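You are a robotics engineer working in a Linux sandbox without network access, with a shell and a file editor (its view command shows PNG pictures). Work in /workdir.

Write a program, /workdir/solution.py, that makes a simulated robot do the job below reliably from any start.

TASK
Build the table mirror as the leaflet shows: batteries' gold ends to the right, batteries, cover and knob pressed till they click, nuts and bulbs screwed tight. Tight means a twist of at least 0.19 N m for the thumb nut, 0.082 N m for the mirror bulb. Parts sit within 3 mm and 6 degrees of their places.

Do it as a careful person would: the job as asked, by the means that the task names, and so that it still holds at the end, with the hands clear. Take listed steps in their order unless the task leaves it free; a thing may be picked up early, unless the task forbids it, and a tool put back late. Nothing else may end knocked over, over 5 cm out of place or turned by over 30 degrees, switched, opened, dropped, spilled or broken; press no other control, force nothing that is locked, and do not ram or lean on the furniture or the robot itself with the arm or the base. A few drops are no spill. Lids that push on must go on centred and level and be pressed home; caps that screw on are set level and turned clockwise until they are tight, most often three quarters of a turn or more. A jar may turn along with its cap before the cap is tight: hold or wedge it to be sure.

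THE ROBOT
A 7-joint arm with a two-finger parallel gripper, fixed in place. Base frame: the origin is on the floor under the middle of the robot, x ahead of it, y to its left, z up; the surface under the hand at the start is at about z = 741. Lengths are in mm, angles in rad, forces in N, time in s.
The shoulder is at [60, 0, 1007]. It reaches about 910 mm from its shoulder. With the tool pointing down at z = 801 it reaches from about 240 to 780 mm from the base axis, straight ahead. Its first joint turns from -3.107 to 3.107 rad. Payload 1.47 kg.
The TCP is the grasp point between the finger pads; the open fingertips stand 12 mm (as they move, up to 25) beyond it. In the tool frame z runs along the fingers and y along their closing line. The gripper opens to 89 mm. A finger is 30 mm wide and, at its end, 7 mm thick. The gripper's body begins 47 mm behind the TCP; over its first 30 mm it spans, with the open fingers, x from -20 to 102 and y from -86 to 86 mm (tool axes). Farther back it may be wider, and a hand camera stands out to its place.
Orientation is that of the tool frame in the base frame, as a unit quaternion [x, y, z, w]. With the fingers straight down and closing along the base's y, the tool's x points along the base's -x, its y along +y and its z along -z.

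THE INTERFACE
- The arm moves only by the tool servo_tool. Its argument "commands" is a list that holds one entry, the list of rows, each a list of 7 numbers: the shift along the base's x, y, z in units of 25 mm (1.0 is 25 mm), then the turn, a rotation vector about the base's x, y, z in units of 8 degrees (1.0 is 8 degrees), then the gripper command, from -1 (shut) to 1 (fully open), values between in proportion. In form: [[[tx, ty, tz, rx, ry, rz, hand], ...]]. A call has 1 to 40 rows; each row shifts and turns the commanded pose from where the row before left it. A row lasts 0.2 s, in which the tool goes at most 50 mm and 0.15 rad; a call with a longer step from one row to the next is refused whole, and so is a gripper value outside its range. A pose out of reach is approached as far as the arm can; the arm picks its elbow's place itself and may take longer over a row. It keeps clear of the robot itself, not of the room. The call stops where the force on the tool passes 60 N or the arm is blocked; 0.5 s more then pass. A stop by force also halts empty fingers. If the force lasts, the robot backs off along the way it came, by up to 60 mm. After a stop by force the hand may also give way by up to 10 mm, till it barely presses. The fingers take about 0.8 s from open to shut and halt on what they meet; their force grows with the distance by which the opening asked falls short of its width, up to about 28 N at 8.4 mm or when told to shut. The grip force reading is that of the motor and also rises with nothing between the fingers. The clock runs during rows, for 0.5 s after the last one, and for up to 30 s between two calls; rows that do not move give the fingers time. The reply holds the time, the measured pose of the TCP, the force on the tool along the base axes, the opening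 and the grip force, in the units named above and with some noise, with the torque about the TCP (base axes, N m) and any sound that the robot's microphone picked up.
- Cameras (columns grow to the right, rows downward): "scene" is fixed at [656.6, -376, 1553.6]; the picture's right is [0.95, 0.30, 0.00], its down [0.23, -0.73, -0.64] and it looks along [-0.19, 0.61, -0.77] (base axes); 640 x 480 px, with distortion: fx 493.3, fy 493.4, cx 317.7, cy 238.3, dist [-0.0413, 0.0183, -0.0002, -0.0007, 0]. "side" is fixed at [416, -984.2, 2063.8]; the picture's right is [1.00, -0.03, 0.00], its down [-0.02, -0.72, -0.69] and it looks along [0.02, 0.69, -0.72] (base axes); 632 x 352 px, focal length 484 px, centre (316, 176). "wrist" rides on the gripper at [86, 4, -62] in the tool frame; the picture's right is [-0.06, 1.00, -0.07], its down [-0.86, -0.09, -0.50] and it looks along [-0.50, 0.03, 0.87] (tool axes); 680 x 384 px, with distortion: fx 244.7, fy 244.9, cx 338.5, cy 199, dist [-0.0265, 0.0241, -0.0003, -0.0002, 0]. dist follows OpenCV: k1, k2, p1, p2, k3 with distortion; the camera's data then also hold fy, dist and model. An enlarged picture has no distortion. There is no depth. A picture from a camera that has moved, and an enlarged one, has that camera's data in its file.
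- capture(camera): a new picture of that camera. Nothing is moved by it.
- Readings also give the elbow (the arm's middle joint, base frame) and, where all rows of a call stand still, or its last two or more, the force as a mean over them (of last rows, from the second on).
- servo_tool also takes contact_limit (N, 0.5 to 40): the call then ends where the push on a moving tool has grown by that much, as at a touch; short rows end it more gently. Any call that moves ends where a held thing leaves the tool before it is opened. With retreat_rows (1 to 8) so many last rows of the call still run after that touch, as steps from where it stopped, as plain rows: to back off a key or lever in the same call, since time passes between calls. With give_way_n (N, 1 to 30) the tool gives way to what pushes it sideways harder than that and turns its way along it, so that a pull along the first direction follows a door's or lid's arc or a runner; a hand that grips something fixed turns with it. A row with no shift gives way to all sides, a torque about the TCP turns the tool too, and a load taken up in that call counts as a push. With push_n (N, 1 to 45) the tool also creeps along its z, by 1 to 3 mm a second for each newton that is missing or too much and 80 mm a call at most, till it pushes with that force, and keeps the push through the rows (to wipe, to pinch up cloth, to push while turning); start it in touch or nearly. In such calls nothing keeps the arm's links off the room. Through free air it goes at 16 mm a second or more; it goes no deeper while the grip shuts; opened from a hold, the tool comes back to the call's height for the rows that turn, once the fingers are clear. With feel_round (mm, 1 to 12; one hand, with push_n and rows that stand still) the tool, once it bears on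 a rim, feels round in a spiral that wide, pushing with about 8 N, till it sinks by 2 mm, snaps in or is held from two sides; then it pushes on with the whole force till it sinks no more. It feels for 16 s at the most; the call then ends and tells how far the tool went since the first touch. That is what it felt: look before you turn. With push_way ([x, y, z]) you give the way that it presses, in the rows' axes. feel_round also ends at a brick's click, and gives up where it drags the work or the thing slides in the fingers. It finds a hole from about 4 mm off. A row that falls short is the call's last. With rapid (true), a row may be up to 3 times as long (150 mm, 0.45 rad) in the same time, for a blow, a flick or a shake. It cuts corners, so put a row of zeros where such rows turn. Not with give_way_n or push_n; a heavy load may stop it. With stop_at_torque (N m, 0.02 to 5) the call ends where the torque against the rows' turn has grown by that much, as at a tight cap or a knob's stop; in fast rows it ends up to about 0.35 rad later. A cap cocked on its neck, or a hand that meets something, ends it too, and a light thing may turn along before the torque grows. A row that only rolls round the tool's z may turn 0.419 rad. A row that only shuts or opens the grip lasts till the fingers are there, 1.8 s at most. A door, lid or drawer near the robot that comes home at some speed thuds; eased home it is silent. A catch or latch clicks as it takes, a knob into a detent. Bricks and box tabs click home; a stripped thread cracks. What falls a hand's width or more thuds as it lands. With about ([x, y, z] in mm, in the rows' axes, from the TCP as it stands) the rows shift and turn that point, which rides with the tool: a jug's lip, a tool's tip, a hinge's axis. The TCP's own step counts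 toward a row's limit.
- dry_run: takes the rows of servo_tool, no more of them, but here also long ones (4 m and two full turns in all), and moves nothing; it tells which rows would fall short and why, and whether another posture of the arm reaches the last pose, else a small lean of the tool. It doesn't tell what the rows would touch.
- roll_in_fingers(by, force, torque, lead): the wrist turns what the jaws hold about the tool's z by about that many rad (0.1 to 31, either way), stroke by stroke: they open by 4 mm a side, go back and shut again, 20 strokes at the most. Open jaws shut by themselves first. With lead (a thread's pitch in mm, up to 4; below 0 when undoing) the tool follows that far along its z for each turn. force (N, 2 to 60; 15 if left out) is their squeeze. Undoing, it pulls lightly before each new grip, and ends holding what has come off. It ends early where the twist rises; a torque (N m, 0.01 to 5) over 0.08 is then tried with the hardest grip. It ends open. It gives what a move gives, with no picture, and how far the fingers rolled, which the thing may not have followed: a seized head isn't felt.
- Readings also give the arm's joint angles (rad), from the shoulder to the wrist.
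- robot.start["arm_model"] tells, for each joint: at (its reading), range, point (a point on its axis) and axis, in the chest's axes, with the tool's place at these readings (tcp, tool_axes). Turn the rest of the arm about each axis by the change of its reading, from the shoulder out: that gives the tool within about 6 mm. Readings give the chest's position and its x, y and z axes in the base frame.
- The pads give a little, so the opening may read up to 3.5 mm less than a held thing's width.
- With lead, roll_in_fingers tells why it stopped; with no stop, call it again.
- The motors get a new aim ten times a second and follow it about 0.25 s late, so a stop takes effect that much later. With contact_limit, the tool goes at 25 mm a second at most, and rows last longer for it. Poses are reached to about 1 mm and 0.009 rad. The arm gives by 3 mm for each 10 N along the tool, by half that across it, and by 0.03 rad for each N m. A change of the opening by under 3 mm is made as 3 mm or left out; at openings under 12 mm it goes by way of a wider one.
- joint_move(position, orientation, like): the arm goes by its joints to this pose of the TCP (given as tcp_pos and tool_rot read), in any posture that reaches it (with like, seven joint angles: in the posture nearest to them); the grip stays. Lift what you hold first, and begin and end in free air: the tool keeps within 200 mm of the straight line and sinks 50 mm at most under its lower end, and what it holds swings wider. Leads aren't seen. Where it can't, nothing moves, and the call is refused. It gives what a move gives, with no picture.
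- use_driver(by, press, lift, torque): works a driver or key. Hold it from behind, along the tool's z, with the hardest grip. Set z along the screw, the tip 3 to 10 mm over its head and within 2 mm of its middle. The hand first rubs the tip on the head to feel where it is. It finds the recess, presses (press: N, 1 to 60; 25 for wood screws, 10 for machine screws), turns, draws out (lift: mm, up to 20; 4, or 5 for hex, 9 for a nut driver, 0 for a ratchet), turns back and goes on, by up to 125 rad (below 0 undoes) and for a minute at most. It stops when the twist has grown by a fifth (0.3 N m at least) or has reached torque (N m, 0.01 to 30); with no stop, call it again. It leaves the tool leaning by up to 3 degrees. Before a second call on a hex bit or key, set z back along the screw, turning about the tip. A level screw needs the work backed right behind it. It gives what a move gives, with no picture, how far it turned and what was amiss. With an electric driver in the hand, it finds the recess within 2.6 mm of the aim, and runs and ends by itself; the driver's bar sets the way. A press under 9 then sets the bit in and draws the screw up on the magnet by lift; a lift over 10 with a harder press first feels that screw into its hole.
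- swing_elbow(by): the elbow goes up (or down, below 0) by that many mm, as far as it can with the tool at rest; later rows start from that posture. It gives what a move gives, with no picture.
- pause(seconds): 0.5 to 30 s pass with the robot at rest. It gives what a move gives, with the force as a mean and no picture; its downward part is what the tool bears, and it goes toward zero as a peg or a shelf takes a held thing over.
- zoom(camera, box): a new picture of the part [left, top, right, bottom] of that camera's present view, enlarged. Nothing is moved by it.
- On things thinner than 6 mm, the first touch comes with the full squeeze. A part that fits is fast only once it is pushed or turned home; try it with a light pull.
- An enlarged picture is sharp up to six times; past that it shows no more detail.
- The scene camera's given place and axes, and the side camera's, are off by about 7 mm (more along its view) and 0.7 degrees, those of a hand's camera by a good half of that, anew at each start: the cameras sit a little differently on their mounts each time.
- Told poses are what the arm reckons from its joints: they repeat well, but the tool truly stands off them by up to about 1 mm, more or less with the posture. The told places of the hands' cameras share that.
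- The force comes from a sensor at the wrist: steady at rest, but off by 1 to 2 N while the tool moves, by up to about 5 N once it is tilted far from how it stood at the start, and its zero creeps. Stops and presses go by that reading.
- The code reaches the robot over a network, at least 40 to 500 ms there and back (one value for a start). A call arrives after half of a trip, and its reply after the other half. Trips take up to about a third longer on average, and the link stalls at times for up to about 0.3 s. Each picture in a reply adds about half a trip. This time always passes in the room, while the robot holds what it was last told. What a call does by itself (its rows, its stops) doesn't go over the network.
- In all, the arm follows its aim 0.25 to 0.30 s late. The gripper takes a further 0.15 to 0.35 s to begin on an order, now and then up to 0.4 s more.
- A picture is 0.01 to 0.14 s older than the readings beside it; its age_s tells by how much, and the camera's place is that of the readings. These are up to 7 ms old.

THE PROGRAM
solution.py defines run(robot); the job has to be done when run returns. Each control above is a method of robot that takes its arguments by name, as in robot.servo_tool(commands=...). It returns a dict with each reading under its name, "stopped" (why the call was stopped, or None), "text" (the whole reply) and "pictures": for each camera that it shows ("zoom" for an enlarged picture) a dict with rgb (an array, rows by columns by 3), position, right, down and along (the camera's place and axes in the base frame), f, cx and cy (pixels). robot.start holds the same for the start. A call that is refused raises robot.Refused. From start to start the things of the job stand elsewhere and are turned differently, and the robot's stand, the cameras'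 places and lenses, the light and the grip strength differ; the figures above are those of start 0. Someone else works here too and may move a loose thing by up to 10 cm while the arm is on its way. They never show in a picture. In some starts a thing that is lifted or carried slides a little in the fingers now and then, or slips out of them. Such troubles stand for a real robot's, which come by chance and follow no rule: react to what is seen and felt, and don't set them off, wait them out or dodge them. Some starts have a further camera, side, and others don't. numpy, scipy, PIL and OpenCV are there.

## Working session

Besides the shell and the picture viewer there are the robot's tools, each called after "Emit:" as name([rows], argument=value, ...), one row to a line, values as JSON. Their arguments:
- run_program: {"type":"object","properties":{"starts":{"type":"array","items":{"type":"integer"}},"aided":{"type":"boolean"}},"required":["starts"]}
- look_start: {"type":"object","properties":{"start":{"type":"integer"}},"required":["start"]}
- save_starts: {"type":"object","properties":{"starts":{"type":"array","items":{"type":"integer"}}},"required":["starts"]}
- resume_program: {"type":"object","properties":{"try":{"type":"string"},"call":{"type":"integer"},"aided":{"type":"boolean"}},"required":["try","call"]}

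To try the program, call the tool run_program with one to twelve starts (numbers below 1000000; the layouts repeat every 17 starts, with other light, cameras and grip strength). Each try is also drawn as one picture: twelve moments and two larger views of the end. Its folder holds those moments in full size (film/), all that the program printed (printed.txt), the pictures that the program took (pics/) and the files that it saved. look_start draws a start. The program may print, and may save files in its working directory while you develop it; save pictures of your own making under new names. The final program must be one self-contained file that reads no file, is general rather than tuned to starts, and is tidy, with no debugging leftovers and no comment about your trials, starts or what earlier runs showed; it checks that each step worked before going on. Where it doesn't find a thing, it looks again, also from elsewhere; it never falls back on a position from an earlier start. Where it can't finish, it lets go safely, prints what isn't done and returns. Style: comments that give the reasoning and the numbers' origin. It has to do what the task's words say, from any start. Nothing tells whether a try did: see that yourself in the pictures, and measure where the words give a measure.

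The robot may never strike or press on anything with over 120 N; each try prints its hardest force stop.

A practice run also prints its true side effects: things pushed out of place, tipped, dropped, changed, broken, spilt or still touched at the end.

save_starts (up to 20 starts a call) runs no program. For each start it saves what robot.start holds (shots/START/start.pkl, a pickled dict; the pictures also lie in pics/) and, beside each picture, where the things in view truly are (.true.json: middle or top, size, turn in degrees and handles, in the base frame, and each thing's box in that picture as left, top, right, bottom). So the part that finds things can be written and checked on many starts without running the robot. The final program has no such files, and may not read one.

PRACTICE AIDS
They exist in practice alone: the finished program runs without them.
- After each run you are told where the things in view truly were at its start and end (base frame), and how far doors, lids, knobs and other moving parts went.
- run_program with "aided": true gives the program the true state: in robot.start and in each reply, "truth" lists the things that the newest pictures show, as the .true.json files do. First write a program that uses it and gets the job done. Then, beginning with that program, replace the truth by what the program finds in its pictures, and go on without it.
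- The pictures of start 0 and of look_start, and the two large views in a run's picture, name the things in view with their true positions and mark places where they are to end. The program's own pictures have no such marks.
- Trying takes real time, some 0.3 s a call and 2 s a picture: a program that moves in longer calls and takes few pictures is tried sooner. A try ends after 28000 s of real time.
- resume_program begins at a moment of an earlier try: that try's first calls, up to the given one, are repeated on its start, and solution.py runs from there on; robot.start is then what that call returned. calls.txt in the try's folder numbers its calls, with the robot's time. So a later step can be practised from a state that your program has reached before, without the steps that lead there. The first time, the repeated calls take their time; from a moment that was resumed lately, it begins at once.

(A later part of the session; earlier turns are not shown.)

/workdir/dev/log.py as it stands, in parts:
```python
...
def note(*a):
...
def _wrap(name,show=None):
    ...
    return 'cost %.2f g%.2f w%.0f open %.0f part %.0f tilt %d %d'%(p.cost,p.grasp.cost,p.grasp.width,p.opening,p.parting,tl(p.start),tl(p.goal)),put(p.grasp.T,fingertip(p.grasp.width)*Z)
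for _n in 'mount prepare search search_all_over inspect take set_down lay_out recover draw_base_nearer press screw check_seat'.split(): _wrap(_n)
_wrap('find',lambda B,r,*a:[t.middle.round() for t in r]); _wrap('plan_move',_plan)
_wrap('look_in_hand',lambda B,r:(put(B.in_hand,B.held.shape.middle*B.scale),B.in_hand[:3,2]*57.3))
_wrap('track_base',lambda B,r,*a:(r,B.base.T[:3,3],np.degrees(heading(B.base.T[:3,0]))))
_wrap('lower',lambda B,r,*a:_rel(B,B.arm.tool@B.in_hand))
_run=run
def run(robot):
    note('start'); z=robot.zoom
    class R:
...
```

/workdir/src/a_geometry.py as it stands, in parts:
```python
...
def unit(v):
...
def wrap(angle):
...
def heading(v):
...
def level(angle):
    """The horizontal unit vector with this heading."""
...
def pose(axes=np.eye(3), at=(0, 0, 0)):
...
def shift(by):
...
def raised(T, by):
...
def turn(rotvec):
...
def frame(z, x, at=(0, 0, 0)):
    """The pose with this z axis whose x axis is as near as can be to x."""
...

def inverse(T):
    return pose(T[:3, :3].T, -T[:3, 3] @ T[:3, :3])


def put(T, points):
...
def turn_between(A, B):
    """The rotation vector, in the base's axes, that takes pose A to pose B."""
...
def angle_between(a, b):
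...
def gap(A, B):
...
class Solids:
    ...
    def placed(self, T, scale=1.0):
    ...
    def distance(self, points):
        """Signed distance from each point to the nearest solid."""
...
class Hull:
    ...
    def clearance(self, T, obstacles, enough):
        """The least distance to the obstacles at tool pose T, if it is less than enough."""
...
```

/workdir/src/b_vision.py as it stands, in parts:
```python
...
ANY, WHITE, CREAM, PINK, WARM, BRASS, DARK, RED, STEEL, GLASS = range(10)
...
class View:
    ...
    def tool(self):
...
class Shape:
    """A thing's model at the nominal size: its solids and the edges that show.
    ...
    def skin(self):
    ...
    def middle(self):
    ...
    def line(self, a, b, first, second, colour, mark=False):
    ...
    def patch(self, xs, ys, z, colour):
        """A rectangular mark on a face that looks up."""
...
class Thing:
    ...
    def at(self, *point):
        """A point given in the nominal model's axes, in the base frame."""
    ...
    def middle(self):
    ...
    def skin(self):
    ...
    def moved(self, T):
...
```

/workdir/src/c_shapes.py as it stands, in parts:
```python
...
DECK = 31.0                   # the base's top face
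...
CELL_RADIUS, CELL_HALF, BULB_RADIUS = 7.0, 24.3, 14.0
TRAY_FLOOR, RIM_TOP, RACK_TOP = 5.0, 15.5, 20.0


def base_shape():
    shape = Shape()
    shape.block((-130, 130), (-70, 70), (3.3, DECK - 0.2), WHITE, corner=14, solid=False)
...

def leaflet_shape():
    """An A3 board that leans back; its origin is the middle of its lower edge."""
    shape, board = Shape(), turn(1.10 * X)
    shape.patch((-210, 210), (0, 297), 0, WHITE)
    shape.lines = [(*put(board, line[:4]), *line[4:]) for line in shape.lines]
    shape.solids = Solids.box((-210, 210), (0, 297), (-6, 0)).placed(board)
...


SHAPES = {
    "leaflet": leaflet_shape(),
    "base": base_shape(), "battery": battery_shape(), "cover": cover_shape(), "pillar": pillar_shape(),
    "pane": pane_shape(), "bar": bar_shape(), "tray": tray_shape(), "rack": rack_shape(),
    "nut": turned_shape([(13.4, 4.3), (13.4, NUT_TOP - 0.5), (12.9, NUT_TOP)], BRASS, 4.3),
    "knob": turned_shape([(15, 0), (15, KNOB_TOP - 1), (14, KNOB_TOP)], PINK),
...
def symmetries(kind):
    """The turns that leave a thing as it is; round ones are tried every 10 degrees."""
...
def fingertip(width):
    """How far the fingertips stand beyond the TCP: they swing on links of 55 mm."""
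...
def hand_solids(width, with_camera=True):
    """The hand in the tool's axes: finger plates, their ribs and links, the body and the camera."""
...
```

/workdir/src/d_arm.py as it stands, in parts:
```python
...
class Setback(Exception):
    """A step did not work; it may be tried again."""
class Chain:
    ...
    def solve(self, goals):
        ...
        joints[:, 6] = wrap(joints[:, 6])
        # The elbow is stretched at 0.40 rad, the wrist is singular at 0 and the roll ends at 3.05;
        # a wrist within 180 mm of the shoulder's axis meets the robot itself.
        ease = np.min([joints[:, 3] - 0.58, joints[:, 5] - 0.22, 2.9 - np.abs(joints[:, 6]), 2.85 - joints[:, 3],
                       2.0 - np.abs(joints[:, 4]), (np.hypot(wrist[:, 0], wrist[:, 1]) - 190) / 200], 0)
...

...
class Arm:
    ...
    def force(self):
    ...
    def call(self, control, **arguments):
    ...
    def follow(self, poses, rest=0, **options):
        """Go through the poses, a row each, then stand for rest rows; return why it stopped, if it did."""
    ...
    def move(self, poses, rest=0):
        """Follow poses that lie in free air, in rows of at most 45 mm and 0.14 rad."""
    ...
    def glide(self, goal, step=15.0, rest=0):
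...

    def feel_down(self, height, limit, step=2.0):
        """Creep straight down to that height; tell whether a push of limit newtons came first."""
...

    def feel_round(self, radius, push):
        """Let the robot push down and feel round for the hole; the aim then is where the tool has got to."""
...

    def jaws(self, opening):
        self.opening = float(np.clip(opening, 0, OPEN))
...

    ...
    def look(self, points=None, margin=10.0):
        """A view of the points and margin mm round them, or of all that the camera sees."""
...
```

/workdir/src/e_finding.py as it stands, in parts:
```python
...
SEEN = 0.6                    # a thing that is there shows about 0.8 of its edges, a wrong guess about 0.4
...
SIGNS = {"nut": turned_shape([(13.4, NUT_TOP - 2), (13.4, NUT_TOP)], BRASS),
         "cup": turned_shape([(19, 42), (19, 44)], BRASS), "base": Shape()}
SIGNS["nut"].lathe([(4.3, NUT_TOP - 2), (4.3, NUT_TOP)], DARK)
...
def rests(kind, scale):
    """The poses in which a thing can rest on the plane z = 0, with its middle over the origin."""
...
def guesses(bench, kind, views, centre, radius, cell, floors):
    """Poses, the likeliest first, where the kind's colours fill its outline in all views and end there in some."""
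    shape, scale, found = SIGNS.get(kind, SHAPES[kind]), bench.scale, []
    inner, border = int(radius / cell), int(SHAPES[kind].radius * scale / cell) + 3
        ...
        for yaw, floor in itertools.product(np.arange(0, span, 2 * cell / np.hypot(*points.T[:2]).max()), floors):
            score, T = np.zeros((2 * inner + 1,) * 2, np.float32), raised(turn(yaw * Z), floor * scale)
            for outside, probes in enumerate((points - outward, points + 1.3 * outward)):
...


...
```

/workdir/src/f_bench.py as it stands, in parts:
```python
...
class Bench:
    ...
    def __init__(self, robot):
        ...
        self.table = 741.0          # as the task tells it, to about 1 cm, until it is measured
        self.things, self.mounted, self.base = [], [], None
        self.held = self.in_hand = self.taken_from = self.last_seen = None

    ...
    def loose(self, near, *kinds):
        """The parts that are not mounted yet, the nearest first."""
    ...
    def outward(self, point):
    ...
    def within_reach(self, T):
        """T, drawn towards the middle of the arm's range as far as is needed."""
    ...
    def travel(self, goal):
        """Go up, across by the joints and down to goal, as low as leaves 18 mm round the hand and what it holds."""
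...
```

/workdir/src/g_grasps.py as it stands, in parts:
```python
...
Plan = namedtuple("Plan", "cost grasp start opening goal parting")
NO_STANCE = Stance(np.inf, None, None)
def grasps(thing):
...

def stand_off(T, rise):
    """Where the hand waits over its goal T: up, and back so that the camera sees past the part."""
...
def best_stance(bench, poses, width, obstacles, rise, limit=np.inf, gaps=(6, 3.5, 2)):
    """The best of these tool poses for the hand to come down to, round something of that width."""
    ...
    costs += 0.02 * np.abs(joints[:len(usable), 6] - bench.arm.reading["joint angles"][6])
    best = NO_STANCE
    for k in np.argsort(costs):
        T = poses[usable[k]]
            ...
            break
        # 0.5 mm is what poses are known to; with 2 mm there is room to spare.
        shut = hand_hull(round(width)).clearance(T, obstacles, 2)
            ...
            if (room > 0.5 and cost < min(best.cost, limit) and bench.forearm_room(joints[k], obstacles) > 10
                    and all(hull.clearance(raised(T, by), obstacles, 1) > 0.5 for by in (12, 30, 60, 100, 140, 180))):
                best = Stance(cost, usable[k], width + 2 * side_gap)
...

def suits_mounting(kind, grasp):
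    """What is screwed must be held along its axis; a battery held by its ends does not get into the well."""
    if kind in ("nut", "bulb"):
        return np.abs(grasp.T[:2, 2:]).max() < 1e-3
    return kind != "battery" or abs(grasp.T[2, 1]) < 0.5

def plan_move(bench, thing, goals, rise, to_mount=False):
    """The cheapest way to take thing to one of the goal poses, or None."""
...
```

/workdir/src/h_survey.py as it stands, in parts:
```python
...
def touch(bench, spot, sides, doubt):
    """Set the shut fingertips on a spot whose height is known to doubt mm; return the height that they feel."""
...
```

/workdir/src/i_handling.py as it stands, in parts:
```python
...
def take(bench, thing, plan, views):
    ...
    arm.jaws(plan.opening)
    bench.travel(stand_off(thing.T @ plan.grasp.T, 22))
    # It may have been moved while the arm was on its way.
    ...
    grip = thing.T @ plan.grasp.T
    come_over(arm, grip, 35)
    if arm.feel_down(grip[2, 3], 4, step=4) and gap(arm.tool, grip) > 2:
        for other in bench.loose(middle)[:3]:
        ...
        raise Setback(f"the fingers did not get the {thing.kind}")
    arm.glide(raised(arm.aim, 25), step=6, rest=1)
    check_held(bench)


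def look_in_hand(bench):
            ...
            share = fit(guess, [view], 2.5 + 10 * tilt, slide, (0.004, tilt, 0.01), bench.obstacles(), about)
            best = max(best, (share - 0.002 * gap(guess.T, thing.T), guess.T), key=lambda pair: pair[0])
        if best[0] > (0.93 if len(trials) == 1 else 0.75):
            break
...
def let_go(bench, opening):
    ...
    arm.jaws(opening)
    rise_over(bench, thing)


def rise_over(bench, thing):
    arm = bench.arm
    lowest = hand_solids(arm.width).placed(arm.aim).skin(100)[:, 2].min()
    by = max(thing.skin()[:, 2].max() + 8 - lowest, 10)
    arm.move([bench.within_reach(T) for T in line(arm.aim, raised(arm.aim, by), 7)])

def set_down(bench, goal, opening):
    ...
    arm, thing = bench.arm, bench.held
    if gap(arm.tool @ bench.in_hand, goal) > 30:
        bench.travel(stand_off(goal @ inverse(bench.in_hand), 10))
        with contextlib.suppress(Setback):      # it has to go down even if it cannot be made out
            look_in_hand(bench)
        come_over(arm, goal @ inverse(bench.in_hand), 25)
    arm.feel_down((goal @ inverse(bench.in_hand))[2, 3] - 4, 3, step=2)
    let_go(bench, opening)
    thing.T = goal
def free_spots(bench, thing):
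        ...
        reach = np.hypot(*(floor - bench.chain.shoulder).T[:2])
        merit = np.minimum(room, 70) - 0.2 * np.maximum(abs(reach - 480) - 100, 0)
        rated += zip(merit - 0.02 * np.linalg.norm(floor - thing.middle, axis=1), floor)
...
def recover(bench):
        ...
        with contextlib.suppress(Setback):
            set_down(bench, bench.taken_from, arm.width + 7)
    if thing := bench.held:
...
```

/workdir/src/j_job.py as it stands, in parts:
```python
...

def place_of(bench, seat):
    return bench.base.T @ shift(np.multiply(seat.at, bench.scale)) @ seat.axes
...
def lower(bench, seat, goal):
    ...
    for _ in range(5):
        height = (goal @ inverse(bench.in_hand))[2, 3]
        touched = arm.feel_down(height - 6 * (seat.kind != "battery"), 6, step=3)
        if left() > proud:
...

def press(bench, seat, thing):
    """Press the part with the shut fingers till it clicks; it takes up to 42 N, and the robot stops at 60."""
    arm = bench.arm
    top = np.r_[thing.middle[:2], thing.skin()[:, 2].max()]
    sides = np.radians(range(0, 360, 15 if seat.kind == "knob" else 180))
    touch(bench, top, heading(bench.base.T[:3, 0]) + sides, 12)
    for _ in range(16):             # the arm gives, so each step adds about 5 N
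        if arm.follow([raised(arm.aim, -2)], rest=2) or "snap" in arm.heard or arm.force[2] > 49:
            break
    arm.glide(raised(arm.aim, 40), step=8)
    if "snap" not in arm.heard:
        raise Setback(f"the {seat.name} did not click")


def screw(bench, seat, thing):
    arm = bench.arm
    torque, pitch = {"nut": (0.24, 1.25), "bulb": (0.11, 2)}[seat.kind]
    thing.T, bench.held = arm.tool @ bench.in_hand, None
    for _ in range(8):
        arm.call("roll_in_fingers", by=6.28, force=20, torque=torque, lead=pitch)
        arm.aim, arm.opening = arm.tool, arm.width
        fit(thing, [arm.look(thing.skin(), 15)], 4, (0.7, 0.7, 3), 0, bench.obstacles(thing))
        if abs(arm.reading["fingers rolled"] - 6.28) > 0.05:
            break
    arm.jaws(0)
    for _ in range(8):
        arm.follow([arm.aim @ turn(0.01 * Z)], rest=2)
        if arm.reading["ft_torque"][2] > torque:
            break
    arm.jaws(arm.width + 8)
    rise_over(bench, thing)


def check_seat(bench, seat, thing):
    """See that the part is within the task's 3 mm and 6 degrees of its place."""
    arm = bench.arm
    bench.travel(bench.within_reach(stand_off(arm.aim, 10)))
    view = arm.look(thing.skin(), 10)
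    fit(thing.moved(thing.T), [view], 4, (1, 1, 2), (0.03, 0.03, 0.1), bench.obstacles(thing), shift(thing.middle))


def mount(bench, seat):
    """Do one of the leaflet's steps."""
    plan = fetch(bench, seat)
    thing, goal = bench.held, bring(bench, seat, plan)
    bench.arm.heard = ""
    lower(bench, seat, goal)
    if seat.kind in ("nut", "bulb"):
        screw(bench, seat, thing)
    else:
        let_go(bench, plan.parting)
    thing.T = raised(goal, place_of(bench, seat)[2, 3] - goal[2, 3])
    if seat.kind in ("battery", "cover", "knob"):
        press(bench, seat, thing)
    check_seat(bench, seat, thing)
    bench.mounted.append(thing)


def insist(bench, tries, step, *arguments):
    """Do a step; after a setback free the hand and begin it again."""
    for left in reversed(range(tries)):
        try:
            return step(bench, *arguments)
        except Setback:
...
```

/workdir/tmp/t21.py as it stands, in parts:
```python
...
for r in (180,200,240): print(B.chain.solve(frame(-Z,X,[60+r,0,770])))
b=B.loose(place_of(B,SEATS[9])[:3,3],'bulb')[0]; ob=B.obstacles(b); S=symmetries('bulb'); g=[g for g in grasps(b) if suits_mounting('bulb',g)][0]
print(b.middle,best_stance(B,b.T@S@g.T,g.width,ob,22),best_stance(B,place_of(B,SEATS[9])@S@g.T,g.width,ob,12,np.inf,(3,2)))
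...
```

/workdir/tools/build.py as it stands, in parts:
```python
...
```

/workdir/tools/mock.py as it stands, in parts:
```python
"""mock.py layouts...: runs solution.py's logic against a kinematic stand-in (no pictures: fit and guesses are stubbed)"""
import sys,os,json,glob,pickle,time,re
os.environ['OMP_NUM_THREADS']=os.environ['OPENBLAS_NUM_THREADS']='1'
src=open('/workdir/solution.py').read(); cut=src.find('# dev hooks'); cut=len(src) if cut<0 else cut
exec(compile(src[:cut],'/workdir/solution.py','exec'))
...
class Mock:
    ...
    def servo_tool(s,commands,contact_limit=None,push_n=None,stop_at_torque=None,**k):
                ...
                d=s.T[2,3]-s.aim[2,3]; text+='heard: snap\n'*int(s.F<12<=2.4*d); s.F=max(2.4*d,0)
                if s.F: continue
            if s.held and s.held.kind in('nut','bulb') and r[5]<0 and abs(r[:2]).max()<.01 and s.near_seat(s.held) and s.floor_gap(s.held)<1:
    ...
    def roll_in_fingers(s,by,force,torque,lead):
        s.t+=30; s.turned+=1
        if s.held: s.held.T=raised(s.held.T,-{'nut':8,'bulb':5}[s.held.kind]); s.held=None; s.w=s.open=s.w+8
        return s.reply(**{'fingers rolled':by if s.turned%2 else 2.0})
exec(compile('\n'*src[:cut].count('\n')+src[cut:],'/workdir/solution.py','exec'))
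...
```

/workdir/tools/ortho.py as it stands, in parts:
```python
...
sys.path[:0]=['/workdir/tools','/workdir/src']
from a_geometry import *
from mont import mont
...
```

```bash
cd /workdir && cat > tools/ed.py <<'E'
def sub(f,a,b,n=1):
    p='/workdir/'+(f if '/' in f else 'src/'+f)+'.py'; s=open(p).read()
    assert s.count(a)>=1 and (n==0 or s.count(a)==n),(f,s.count(a),a[:60])
    open(p,'w').write(s.replace(a,b))
def fn(f,name,new,indent=''):
    """replace a whole def"""
    import re
    p='/workdir/'+(f if '/' in f else 'src/'+f)+'.py'; s=open(p).read()
    m=re.search(r'^'+indent+r'def '+name+r'\(.*?(?=\n+(?:'+(indent+r'\S|' if indent else '')+r'\S)|\n*\Z)',s,re.S|re.M); assert m,name
    s=s[:m.start()]+new.strip('\n')+s[m.end():]
    open(p,'w').write(re.sub(r'\n{4,}','\n\n\n',s))
E
cat > tmp/e.py <<'E'
exec(open('/workdir/tools/ed.py').read())
fn('a_geometry','inverse','''def inverse(T):
    return np.linalg.inv(T)''')
sub('d_arm','2.85 - joints[:, 3]','3.05 - joints[:, 3]')
sub('d_arm','''        # The elbow is stretched at 0.40 rad, the wrist is singular at 0 and the roll ends at 3.05;
        # a wrist within 180 mm of the shoulder's axis meets the robot itself.''','''        # The elbow is stretched at 0.40 rad and ends at 3.16, the wrist is singular at 0 and the roll
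        # ends at 3.05; a wrist within 180 mm of the shoulder's axis meets the robot itself.''')
fn('d_arm','feel_down','''    def feel(self, by, limit, step=2.0):
        """Creep on by this shift; tell whether a push of limit newtons came first."""
        start, way = self.aim, unit(by)
        if not self.follow(line(start, shift(by) @ start, step), contact_limit=limit):
            return False
        self.aim = shift(way * (way @ (self.tool - start)[:3, 3])) @ start     # such a stop leaves the aim on the line
        return True

    def feel_down(self, height, limit, step=2.0):
        return self.feel((height - self.aim[2, 3]) * Z, limit, step)''','    ')
sub('d_arm','''    def jaws(self, opening):''','''    def roll(self, by, pitch, torque):
        """Turn what is between the jaws along its thread; tell whether the twist rose to torque."""
        stopped = self.call("roll_in_fingers", by=by, force=20, torque=torque, lead=float(np.sign(by) * pitch))
        self.aim, self.opening = self.tool, self.width
        return "twist" in (stopped or "")

    def jaws(self, opening):''')
# leaflet
sub('c_shapes','''def leaflet_shape():''','''def leaflet_shape(height=297):''')
sub('c_shapes','''shape.patch((-210, 210), (0, 297), 0, WHITE)
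    shape.lines = [(*put(board, line[:4]), *line[4:]) for line in shape.lines]''','''shape.patch((-210, 210), (0, height), 0, WHITE)
    shape.lines = [(*put(board, line[:4]), *line[4:]) for line in shape.lines[:3]]     # the top is out of view''')
sub('e_finding','''"base": Shape()}''','''"leaflet": leaflet_shape(140), "base": Shape()}''')
sub('e_finding','''    shape, scale, found = SIGNS.get(kind, SHAPES[kind]), bench.scale, []''','''    shape, scale, found = SIGNS.get(kind, SHAPES[kind]), 1.0 if kind == "leaflet" else bench.scale, []''')
sub('e_finding','''            score, T = np.zeros(''','''            if kind == "leaflet" and level(yaw + np.pi / 2) @ bench.outward(centre) < 0.2:
                continue        # it faces the robot
            score, T = np.zeros(''')
# approach in the plane of the pads
sub('g_grasps','''def stand_off(T, rise):''','''def backed(T, by):
    """The tool pose T, drawn back by the steepest way that keeps the pads in their planes."""
    return shift(by * unit(Z - T[2, 1] * T[:3, 1])) @ T


def stand_off(T, rise):''')
sub('g_grasps','''all(hull.clearance(raised(T, by), obstacles, 1) > 0.5 for by in (12, 30, 60, 100, 140, 180))):''','''all(hull.clearance(step, obstacles, 1) > 0.5 for step in way)):''')
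sub('g_grasps','''        # 0.5 mm is what poses''','''        way = [backed(T, 12)] + [raised(backed(T, 35), by) for by in (0, 30, 65, 105, 145)]
        # 0.5 mm is what poses''')
sub('g_grasps','''    best = NO_STANCE
    for k in np.argsort(costs):''','''    for failed in bench.failed_grips:       # what has not worked is tried again last
        near = np.linalg.norm(poses[usable, :3, 3] - failed[:3, 3], axis=1) < 6
        costs += near & (np.abs(poses[usable, :3, 1] @ failed[:3, 1]) > 0.95)
    best = NO_STANCE
    for k in np.argsort(costs):''')
fn('g_grasps','suits_mounting','''def suits_mounting(kind, grasp):
    """What is screwed must be held along its axis. A battery gets into its well only if held square by its sides."""
    if kind in THREADS:
        return np.abs(grasp.T[:2, 2:]).max() < 1e-3
    return kind != "battery" or np.abs(grasp.T[2, 1:]).max() < 1e-3''')
fn('g_grasps','plan_move','''def plan_move(bench, thing, goals, rise, to_mount=False, left_out=()):
    """The cheapest way to take thing to one of the goal poses, or None."""
    obstacles, turns = bench.obstacles(thing, *left_out), symmetries(thing.kind)
    if thing.lying and len(turns) > 2:
        thing.T = frame(thing.T[:3, 2], Z, thing.T[:3, 3])
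    starts, ends = thing.T @ turns, np.concatenate([goal @ turns for goal in goals])
    if to_mount and thing.kind == "battery":        # from a leaning finger it would roll off askew
        ends = ends[np.abs(ends[:, 2, 1]) < 1e-3]
    best, limit = None, np.inf
    for grasp in grasps(thing):
        if grasp.cost >= limit or (to_mount and not suits_mounting(thing.kind, grasp)):
            continue
        take = best_stance(bench, starts @ grasp.T, grasp.width, obstacles, 22, limit - grasp.cost)
        if take is NO_STANCE:
            continue
        leave = best_stance(bench, ends @ grasp.T, grasp.width, obstacles, rise, limit - grasp.cost - take.cost, (3, 2))
        if leave is not NO_STANCE:
            limit = grasp.cost + take.cost + leave.cost
            best = Plan(limit, grasp, starts[take.which], take.opening, ends[leave.which], leave.opening)
    return best''')
sub('f_bench','''self.things, self.mounted, self.base = [], [], None''','''self.things, self.mounted, self.failed_grips, self.base = [], [], [], None''')
sub('c_shapes','''TRAY_FLOOR, RIM_TOP, RACK_TOP = 5.0, 15.5, 20.0
''','''TRAY_FLOOR, RIM_TOP, RACK_TOP = 5.0, 15.5, 20.0
# A thread's pitch, the twist to ask for, and the part's width and the fingertips' height on it while it is turned.
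Thread = namedtuple("Thread", "pitch torque width tips")
THREADS = {"nut": Thread(1.25, 0.24, 26.8, 4), "bulb": Thread(2.75, 0.11, 28, 28)}
''')
# handling
sub('i_handling','''    bench.travel(stand_off(thing.T @ plan.grasp.T, 22))''','''    bench.travel(stand_off(backed(thing.T @ plan.grasp.T, 22), 0))''')
sub('i_handling','''    come_over(arm, grip, 35)
    if arm.feel_down(grip[2, 3], 4, step=4) and gap(arm.tool, grip) > 2:''','''    bench.failed_grips.append(grip)     # till it has proved itself
    come_over(arm, backed(grip, 35), 0)
    if arm.feel((grip - arm.aim)[:3, 3], 4, step=4) and gap(arm.tool, grip) > 2:''')
sub('i_handling','''    arm.glide(raised(arm.aim, 25), step=6, rest=1)
    check_held(bench)''','''    arm.glide(raised(arm.aim, 25), step=6, rest=1)
    check_held(bench)
    bench.failed_grips.pop()''')
sub('i_handling','''best = max(best, (share - 0.002 * gap(guess.T, thing.T), guess.T), key=lambda pair: pair[0])
        if best[0] > (0.93 if len(trials) == 1 else 0.75):''','''best = max(best, (share - 0.002 * gap(guess.T, thing.T) - 0.4 * tilt, guess.T), key=lambda pair: pair[0])
        if best[0] > (0.92 if len(trials) == 1 else 0.75):''')
fn('i_handling','rise_over','''def rise_over(bench, thing):
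    arm = bench.arm
    lowest = hand_solids(arm.width).placed(arm.aim).skin(100)[:, 2].min()
    by = max(thing.skin()[:, 2].max() + 8 - lowest, 10)
    arm.move([bench.within_reach(T) for T in line(arm.aim, backed(arm.aim, by), 7)])''')
sub('i_handling','''    if gap(arm.tool @ bench.in_hand, goal) > 30:
        bench.travel(stand_off(goal @ inverse(bench.in_hand), 10))
        with contextlib.suppress(Setback):      # it has to go down even if it cannot be made out
            look_in_hand(bench)
        come_over(arm, goal @ inverse(bench.in_hand), 25)
''','''    bench.travel(stand_off(goal @ inverse(bench.in_hand), 10))
    with contextlib.suppress(Setback):      # it has to go down even if it cannot be made out
        look_in_hand(bench)
    check_held(bench)
    come_over(arm, goal @ inverse(bench.in_hand), 25)
''')
fn('i_handling','lay_out','''def parking_poses(bench, thing):
    """For each free spot, the poses in which the thing has room there, the right way up."""
    rest, obstacles = rests(thing.kind, thing.scale)[0], bench.obstacles(thing)
    round_about_z = rest[2, 2] > 0.5 and len(symmetries(thing.kind)) > 2
    for spot in free_spots(bench, thing):
        goals = [shift(spot) @ turn(np.radians(yaw) * Z) @ rest for yaw in range(0, 1 if round_about_z else 360, 30)]
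        if goals := [T for T in goals if obstacles.distance(thing.moved(raised(T, 8)).skin()).min() > 6]:
            yield goals


def plan_lay_out(bench, thing, left_out=()):
    """A plan to move a part to a free spot, so that it can be gripped afresh, or None."""
    return next(filter(None, (plan_move(bench, thing, goals, 10, left_out=left_out)
                              for goals in parking_poses(bench, thing))), None)


def lay_out(bench, thing, views):
    """Move a part to a free spot; tell whether there was a way to."""
    if plan := plan_lay_out(bench, thing):
        take(bench, thing, plan, views)
        set_down(bench, plan.goal, plan.parting)
    return bool(plan)


def put_back(bench):
    """Put the held part back. A bulb, which may have been perched on an edge, goes to a free spot."""
    thing, width, goal = bench.held, bench.arm.width + 1, bench.taken_from
    for goals in parking_poses(bench, thing) if thing.kind == "bulb" else ():
        goals = goals[0] @ symmetries("bulb")
        stance = best_stance(bench, goals @ inverse(bench.in_hand), width, bench.obstacles(), 10, gaps=(3,))
        if stance is not NO_STANCE:
            goal = goals[stance.which]
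            break
    set_down(bench, goal, width + 6)''')
sub('i_handling','''            set_down(bench, bench.taken_from, arm.width + 7)''','''            put_back(bench)''')
sub('i_handling','''0.2 * np.maximum(abs(reach - 480) - 100, 0)''','''0.3 * np.maximum(abs(reach - 470) - 110, 0)''')
# job
fn('j_job','fetch','''def offset(bench, seat, thing):
    """How far the part is beside its place and over it, and by what angle it is off."""
    place = place_of(bench, seat)
    miss = (thing.T - place)[:3, 3]
    turns = symmetries(thing.kind)
    if len(turns) > 2:
        angle = angle_between(thing.T[:3, 2], place[:3, 2])
    else:
        angle = min(np.linalg.norm(turn_between(T, place)) for T in thing.T @ turns)
    return np.hypot(*miss[:2]), miss[2], angle


def make_room(bench, thing):
    """Lay out a neighbour that keeps the fingers off the thing."""
    neighbours = bench.loose(thing.middle)[1:4]
    for left_out in [[other] for other in neighbours] + [neighbours]:
        if plan_lay_out(bench, thing, left_out) and any(lay_out(bench, other, inspect(bench, other)) for other in left_out):
            return
    raise Setback(f"the fingers cannot get at the {thing.kind}")


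def fetch(bench, seat):
    """Get a part for the seat into the hand; return it with the plan, or with None if it is on the seat already.

    One that lies awkwardly is first laid out where it can be gripped as it must be.
    """
    place = place_of(bench, seat)
    search_all_over(bench, seat.kind)
    if not (parts := bench.loose(place[:3, 3], seat.kind)):
        raise Setback(f"no {seat.kind} is to be found")
    thing = parts[0]
    for _ in range(5):
        views = inspect(bench, thing)
        beside, over, angle = offset(bench, seat, thing)
        if beside < 3 and over < seat.proud * bench.scale and angle < 0.1:
            return thing, None
        goal = raised(place, DROP * (seat.kind == "battery"))
        if plan := plan_move(bench, thing, [goal], seat.rise * bench.scale, to_mount=True):
            take(bench, thing, plan, views)
            return thing, plan
        if not lay_out(bench, thing, views):
            make_room(bench, thing)
    raise Setback(f"the {seat.kind} cannot be gripped as it must be")''')
sub('j_job','''def place_of(''','''DROP = 12.0     # the fingers' ribs do not fit the well: a battery may have to be let go this far over its place


def place_of(''')
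sub('j_job',''']


DROP''',''']
DROP''')
sub('j_job','''        height = (goal @ inverse(bench.in_hand))[2, 3]
        touched = arm.feel_down(height - 6 * (seat.kind != "battery"), 6, step=3)''','''        height = (goal @ inverse(bench.in_hand))[2, 3] - 6
        if seat.kind == "battery":      # till the ribs, 8 mm behind the fingertips, are 1 mm over the deck
            height = bench.base.at(0, 0, DECK)[2] + fingertip(arm.width) - 7
        touched = arm.feel_down(height, 6, step=3)''')
fn('j_job','press','''def press(bench, seat, thing):
    """Press the part with the shut fingers till it clicks; it takes up to 42 N, and the robot stops at 60."""
    arm = bench.arm
    top = np.r_[thing.middle[:2], thing.skin()[:, 2].max()]
    sides = np.radians(range(0, 360, 15 if seat.kind == "knob" else 180))
    touch(bench, top, heading(bench.base.T[:3, 0]) + sides, 12)
    first_touch = arm.aim
    for _ in range(20):             # the arm gives, so each step adds about 5 N
        if "snap" in arm.heard or arm.follow([raised(arm.aim, -2)], rest=2) or arm.force[2] > 49:
            break
    if "snap" not in arm.heard:     # it may be caught on an edge: rub it in
        arm.glide(first_touch, step=8, rest=2)
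        arm.feel_round(3, 45)
    arm.glide(raised(pose(first_touch[:3, :3], arm.tool[:3, 3]), 25), step=8)
    if "snap" not in arm.heard:
        raise Setback(f"the {seat.name} did not click")''')
fn('j_job','screw','''def screw(bench, seat, thing):
    """Turn the part, a turn at a time, till it is down on its seat and tight. The hand is round it already."""
    arm, thread = bench.arm, THREADS[seat.kind]
    for _ in range(12):             # a nut takes about 7 turns, a bulb 3
        tight = arm.roll(2 * np.pi, thread.pitch, thread.torque)
        if fit(thing, [arm.look(thing.skin(), 15)], 4, (0.7, 0.7, 3), 0, bench.obstacles(thing)) < 0.5:
            break
        if tight and offset(bench, seat, thing)[1] < 2:
            return rise_over(bench, thing)
        # The part may have slid in the fingers on its way here, and the strokes make the hand wander.
        arm.glide(screwing_grip(thing, arm.aim[:3, 0]), step=3, rest=1)
        if tight:                   # it jams before it is down: cross-threaded
            arm.roll(-np.pi, thread.pitch, 2 * thread.torque)
    raise Setback(f"the {seat.name} does not screw down")


def screwing_grip(thing, camera_side):
    thread = THREADS[thing.kind]
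    return frame(-Z, camera_side, thing.at(0, 0, thread.tips) + fingertip(thread.width) * Z)


def straddle(bench, thing):
    """Bring the open fingers down round a part that sits on its thread."""
    arm = bench.arm
    grip = screwing_grip(thing, bench.outward(thing.middle))
    arm.jaws(THREADS[thing.kind].width * thing.scale + 10)
    bench.travel(raised(grip, 45))
    arm.feel_down(grip[2, 3], 4, step=4)''')
fn('j_job','check_seat','''def check_seat(bench, seat, thing):
    """See that the part is within the task's 3 mm and 6 degrees of its place."""
    arm, before = bench.arm, bench.base.T
    bench.travel(bench.within_reach(stand_off(arm.aim, 10)))
    track_base(bench, thing.middle)
    thing.T = bench.base.T @ inverse(before) @ thing.T
    view = arm.look(thing.skin(), 10)
    share = fit(thing, [view], 4, (0.7, 0.7, 2), (0.03, 0.03, 0.1), bench.obstacles(thing), shift(thing.middle))
    beside, over, angle = offset(bench, seat, thing)
    if share < SEEN or np.hypot(beside, over) > 3 or angle > np.radians(6):
        raise Setback(f"the {seat.name} does not sit in its place")
    thing.T = raised(frame(Z, thing.T[:3, 0], thing.T[:3, 3]) if not thing.lying else thing.T, -over)''')
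fn('j_job','mount','''def mount(bench, seat):
    """Do one of the leaflet's steps."""
    arm = bench.arm
    thing, plan = fetch(bench, seat)
    if plan:
        goal = bring(bench, seat, plan)
        arm.heard = ""
        lower(bench, seat, goal)
        reached = raised(goal, (arm.tool @ bench.in_hand - goal)[2, 3])
        if seat.kind not in THREADS:
            let_go(bench, plan.parting)
            reached[2, 3] = place_of(bench, seat)[2, 3]
        thing.T, bench.held = reached, None
    elif seat.kind in THREADS:
        straddle(bench, thing)
    if seat.kind in THREADS:
        screw(bench, seat, thing)
    elif seat.kind in ("battery", "cover", "knob") and "snap" not in arm.heard:
        press(bench, seat, thing)
    check_seat(bench, seat, thing)
    bench.mounted.append(thing)
    arm.heard = ""''')
sub('dev/log',"press screw check_seat'","press screw check_seat make_room put_back'")
sub('dev/log',"_wrap('lower',","_wrap('offset',lambda B,r,*a:np.array(r)*[1,1,57.3])\n_wrap('lower',")
E
python3 tmp/e.py && cat > dev/twist.py <<'E'
_screw=screw
def screw(B,seat,thing):
    _screw(B,seat,thing)
    if not seat.name.startswith('left'): return
    arm=B.arm; straddle(B,thing); arm.jaws(0)
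    def yaw():
        r=arm.robot.zoom(camera='wrist',box=[0,0,680,384])
        t=min((t for t in r['truth'] if t['name'].endswith(seat.kind)),key=lambda t:np.linalg.norm(t['centre']-thing.middle)); b=[t['yaw'] for t in r['truth'] if t['name'].endswith('base')]
        return np.array([t['yaw'],b[0] if b else 0,np.degrees(heading(arm.tool[:3,0]))])
    y0=yaw(); arm.heard=''
    for k in range(16):
        arm.follow([arm.aim@turn((0.015 if k<6 else 0.04 if k<12 else 0.1)*Z)],rest=1); M=[]
        for _ in range(8): arm.follow([]); M.append(arm.reading['ft_torque'][2])
        note('TWIST',seat.kind,np.degrees(wrap(np.radians(y0-yaw()))).round(1),'%.3f %.2f %.2f'%(np.mean(M),min(M),max(M)),'crack' in arm.heard)
    arm.jaws(arm.width+10); rise_over(B,thing)
E
sed -i "s/return s.reply(\*\*{'fingers rolled':by if s.turned%2 else 2.0})/return s.reply(None if s.turned%2 else 'the twist rose')/" tools/mock.py
python3 tools/build.py log && (python3 tools/mock.py 10 9 & python3 tools/mock.py 14 15; wait)
```

```text
1870 lines
Stopped, since the rear battery does not sit in its place. Not done: rear battery, front battery, cover, left pillar, right pillar, pane, light bar, left nut, right nut, left bulb, middle bulb, right bulb, cup, knob.
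14 sim 187 calls 105 cpu 6 lay ['battery'] ['SETBACK in check_seat : the rear battery does not sit in its place', 'SETBACK in check_seat : the rear battery does not sit in its place', 'SETBACK in check_seat : the rear battery does not sit in its place', 'SETBACK in check_seat : the rear battery does not sit in its place', 'SETBACK in check_seat : the rear battery does not sit in its place', 'SETBACK in check_seat : the rear battery does not sit in its place']
Stopped, since the rear battery does not sit in its place. Not done: rear battery, front battery, cover, left pillar, right pillar, pane, light bar, left nut, right nut, left bulb, middle bulb, right bulb, cup, knob.
10 sim 178 calls 101 cpu 6 lay ['battery'] ['SETBACK in check_seat : the rear battery does not sit in its place', 'SETBACK in check_seat : the rear battery does not sit in its place', 'SETBACK in check_seat : the rear battery does not sit in its place', 'SETBACK in check_seat : the rear battery does not sit in its place', 'SETBACK in check_seat : the rear battery does not sit in its place', 'SETBACK in check_seat : the rear battery does not sit in its place']
Stopped, since the rear battery does not sit in its place. Not done: rear battery, front battery, cover, left pillar, right pillar, pane, light bar, left nut, right nut, left bulb, middle bulb, right bulb, cup, knob.
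9 sim 187 calls 106 cpu 7 lay ['battery'] ['SETBACK in check_seat : the rear battery does not sit in its place', 'SETBACK in check_seat : the rear battery does not sit in its place', 'SETBACK in check_seat : the rear battery does not sit in its place', 'SETBACK in check_seat : the rear battery does not sit in its place', 'SETBACK in check_seat : the rear battery does not sit in its place', 'SETBACK in check_seat : the rear battery does not sit in its place']
Stopped, since the battery cannot be gripped as it must be. Not done: rear battery, front battery, cover, left pillar, right pillar, pane, light bar, left nut, right nut, left bulb, middle bulb, right bulb, cup, knob.
15 sim 980 calls 597 cpu 75 lay ['battery', 'battery', 'battery', 'battery', 'battery', 'battery', 'battery', 'battery', 'battery', 'battery', 'battery', 'battery', 'battery', 'battery', 'battery', 'battery', 'battery', 'battery', 'battery', 'battery', 'battery', 'battery', 'battery', 'battery', 'battery', 'battery', 'battery', 'battery', 'battery', 'battery', 'battery', 'battery', 'battery', 'battery', 'battery'] ['SETBACK in mount : the battery cannot be gripped as it must be', 'SETBACK in mount : the battery cannot be gripped as it must be', 'SETBACK in mount : the battery cannot be gripped as it must be', 'SETBACK in mount : the battery cannot be gripped as it must be', 'SETBACK in mount : the battery cannot be gripped as it must be', 'SETBACK in mount : the battery cannot be gripped as it must be']
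```

```bash
cd /workdir && cat > tmp/e.py <<'E'
exec(open('/workdir/tools/ed.py').read())
sub('g_grasps','limit - grasp.cost - take.cost, (3, 2))','limit - grasp.cost - take.cost,\n                            gaps=(3, 2, 1.5))')
sub('tools/mock',"""                if s.F: continue""","""                if 'snap' in text:
                    for t in s.things:
                        if t.kind=='battery' and s.near_seat(t): t.T=raised(t.T,s.near_seat(t)-4-t.T[2,3])
                if s.F: continue""")
sub('tools/mock',"""re.findall(r'> lay_out (\\w+)',L),re.findall('SETBACK.*',L)[:6],flush=True)""","""dict(C(re.findall(r'> lay_out (\\w+)',L))),dict(C(re.findall('SETBACK in (.*)',L))),flush=True)""")
sub('tools/mock',"import sys,os,json","from collections import Counter as C\nimport sys,os,json")
sub('dev/log',"_run=run\n","_run=run\ndef print(*a,**k): builtins.print(*[str(x).split(' Not done')[0] for x in a],**k)\n")
E
python3 tmp/e.py; python3 tools/build.py log && (python3 tools/mock.py 10 9 & python3 tools/mock.py 14 15; wait)
```

```text
1872 lines
The table mirror is built.
14 sim 978 calls 402 cpu 27 lay {'battery': 2} {'screw : the left nut does not screw down': 1, 'screw : the right nut does not screw down': 1}
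The table mirror is built.
10 sim 959 calls 386 cpu 28 lay {'battery': 1} {'screw : the left nut does not screw down': 1, 'screw : the right nut does not screw down': 1}
The table mirror is built.
9 sim 1004 calls 410 cpu 29 lay {'battery': 2} {'screw : the left nut does not screw down': 1, 'screw : the right nut does not screw down': 1}
Still running in the background as job /tmp/bash_jobs.1000/8980dafc13e0 (pid 4199).
```

```bash
cd /workdir && kill -- -$(cat /tmp/bash_jobs.1000/8980dafc13e0/pid); tail -3 runs/mock_start15/log.txt | cut -c1-200; python3 tools/lg.py mock 10 "left nut" | grep -B4 SETBACK | cut -c1-150; sed -i '2a import faulthandler; faulthandler.dump_traceback_later(280,exit=True)' tools/mock.py
```

```text
 > plan_move bulb   t 847.4
 < plan_move None cpu 1.0
 > plan_move bulb   t 847.4
 < lower [-100 44 185.4] cpu 0.1
 > screw left nut nut t 395.7
 . 425.7 roll_ {'by': 6.28, 'force': 20, 'torque': 0.24, 'lead': 1.25} [563.6 12.2 944.2] err [0 0 0] F [0 0 0] w 33.47 0
 fit 127 nut v145+1 r 4 share 0.20 at [563.6 12.2 918.3] moved [0 0 0] turn [0 0 0]
SETBACK in screw : the left nut does not screw down
```

```bash
cd /workdir && cat > dev/goon.py <<'E'
_insist=insist
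def insist(B,tries,step,*a):
    try: _insist(B,min(tries,4),step,*a)
    except Setback as e:
        if not a or a[0].kind not in('bulb','cup','nut','battery'): raise
        note('GAVEUP',a[0].name); builtins.print('gave up',a[0].name)
E
python3 - <<'E'
exec(open('/workdir/tools/ed.py').read())
sub('tools/mock',"""        if s.held: s.held.T=raised(s.held.T,-{'nut':8,'bulb':5}[s.held.kind]); s.held=None; s.w=s.open=s.w+8""","""        if s.held: s.last=s.held; s.held=None; s.w=s.open=s.w+8
        s.last.T=raised(s.last.T,-{'nut':4,'bulb':2.5}[s.last.kind])""")
E
python3 tools/build.py log goon && timeout 200 python3 tools/mock.py 10; python3 tmp/t22.py; python3 tools/build.py log aid goon twist
```

```text
1881 lines
The table mirror is built.
10 sim 932 calls 373 cpu 25 lay {'battery': 1} {}
0.9412814738246782 1.0034879745004077 [-0.48  2.75  1.37]
[-4.  3.] 0
[ 2. 59.] -9
[ 145. -112.] 58
[62.  7.] 0
[  40. -279.] 4
0.9755369207619368 1.0043785067570186 [1.17 1.8  1.53]
[-4.  0.] -1
[-194. -265.] 28
[-292. -594.] 33
[-342. -565.] 33
[ -63. -193.] 28
1925 lines
```

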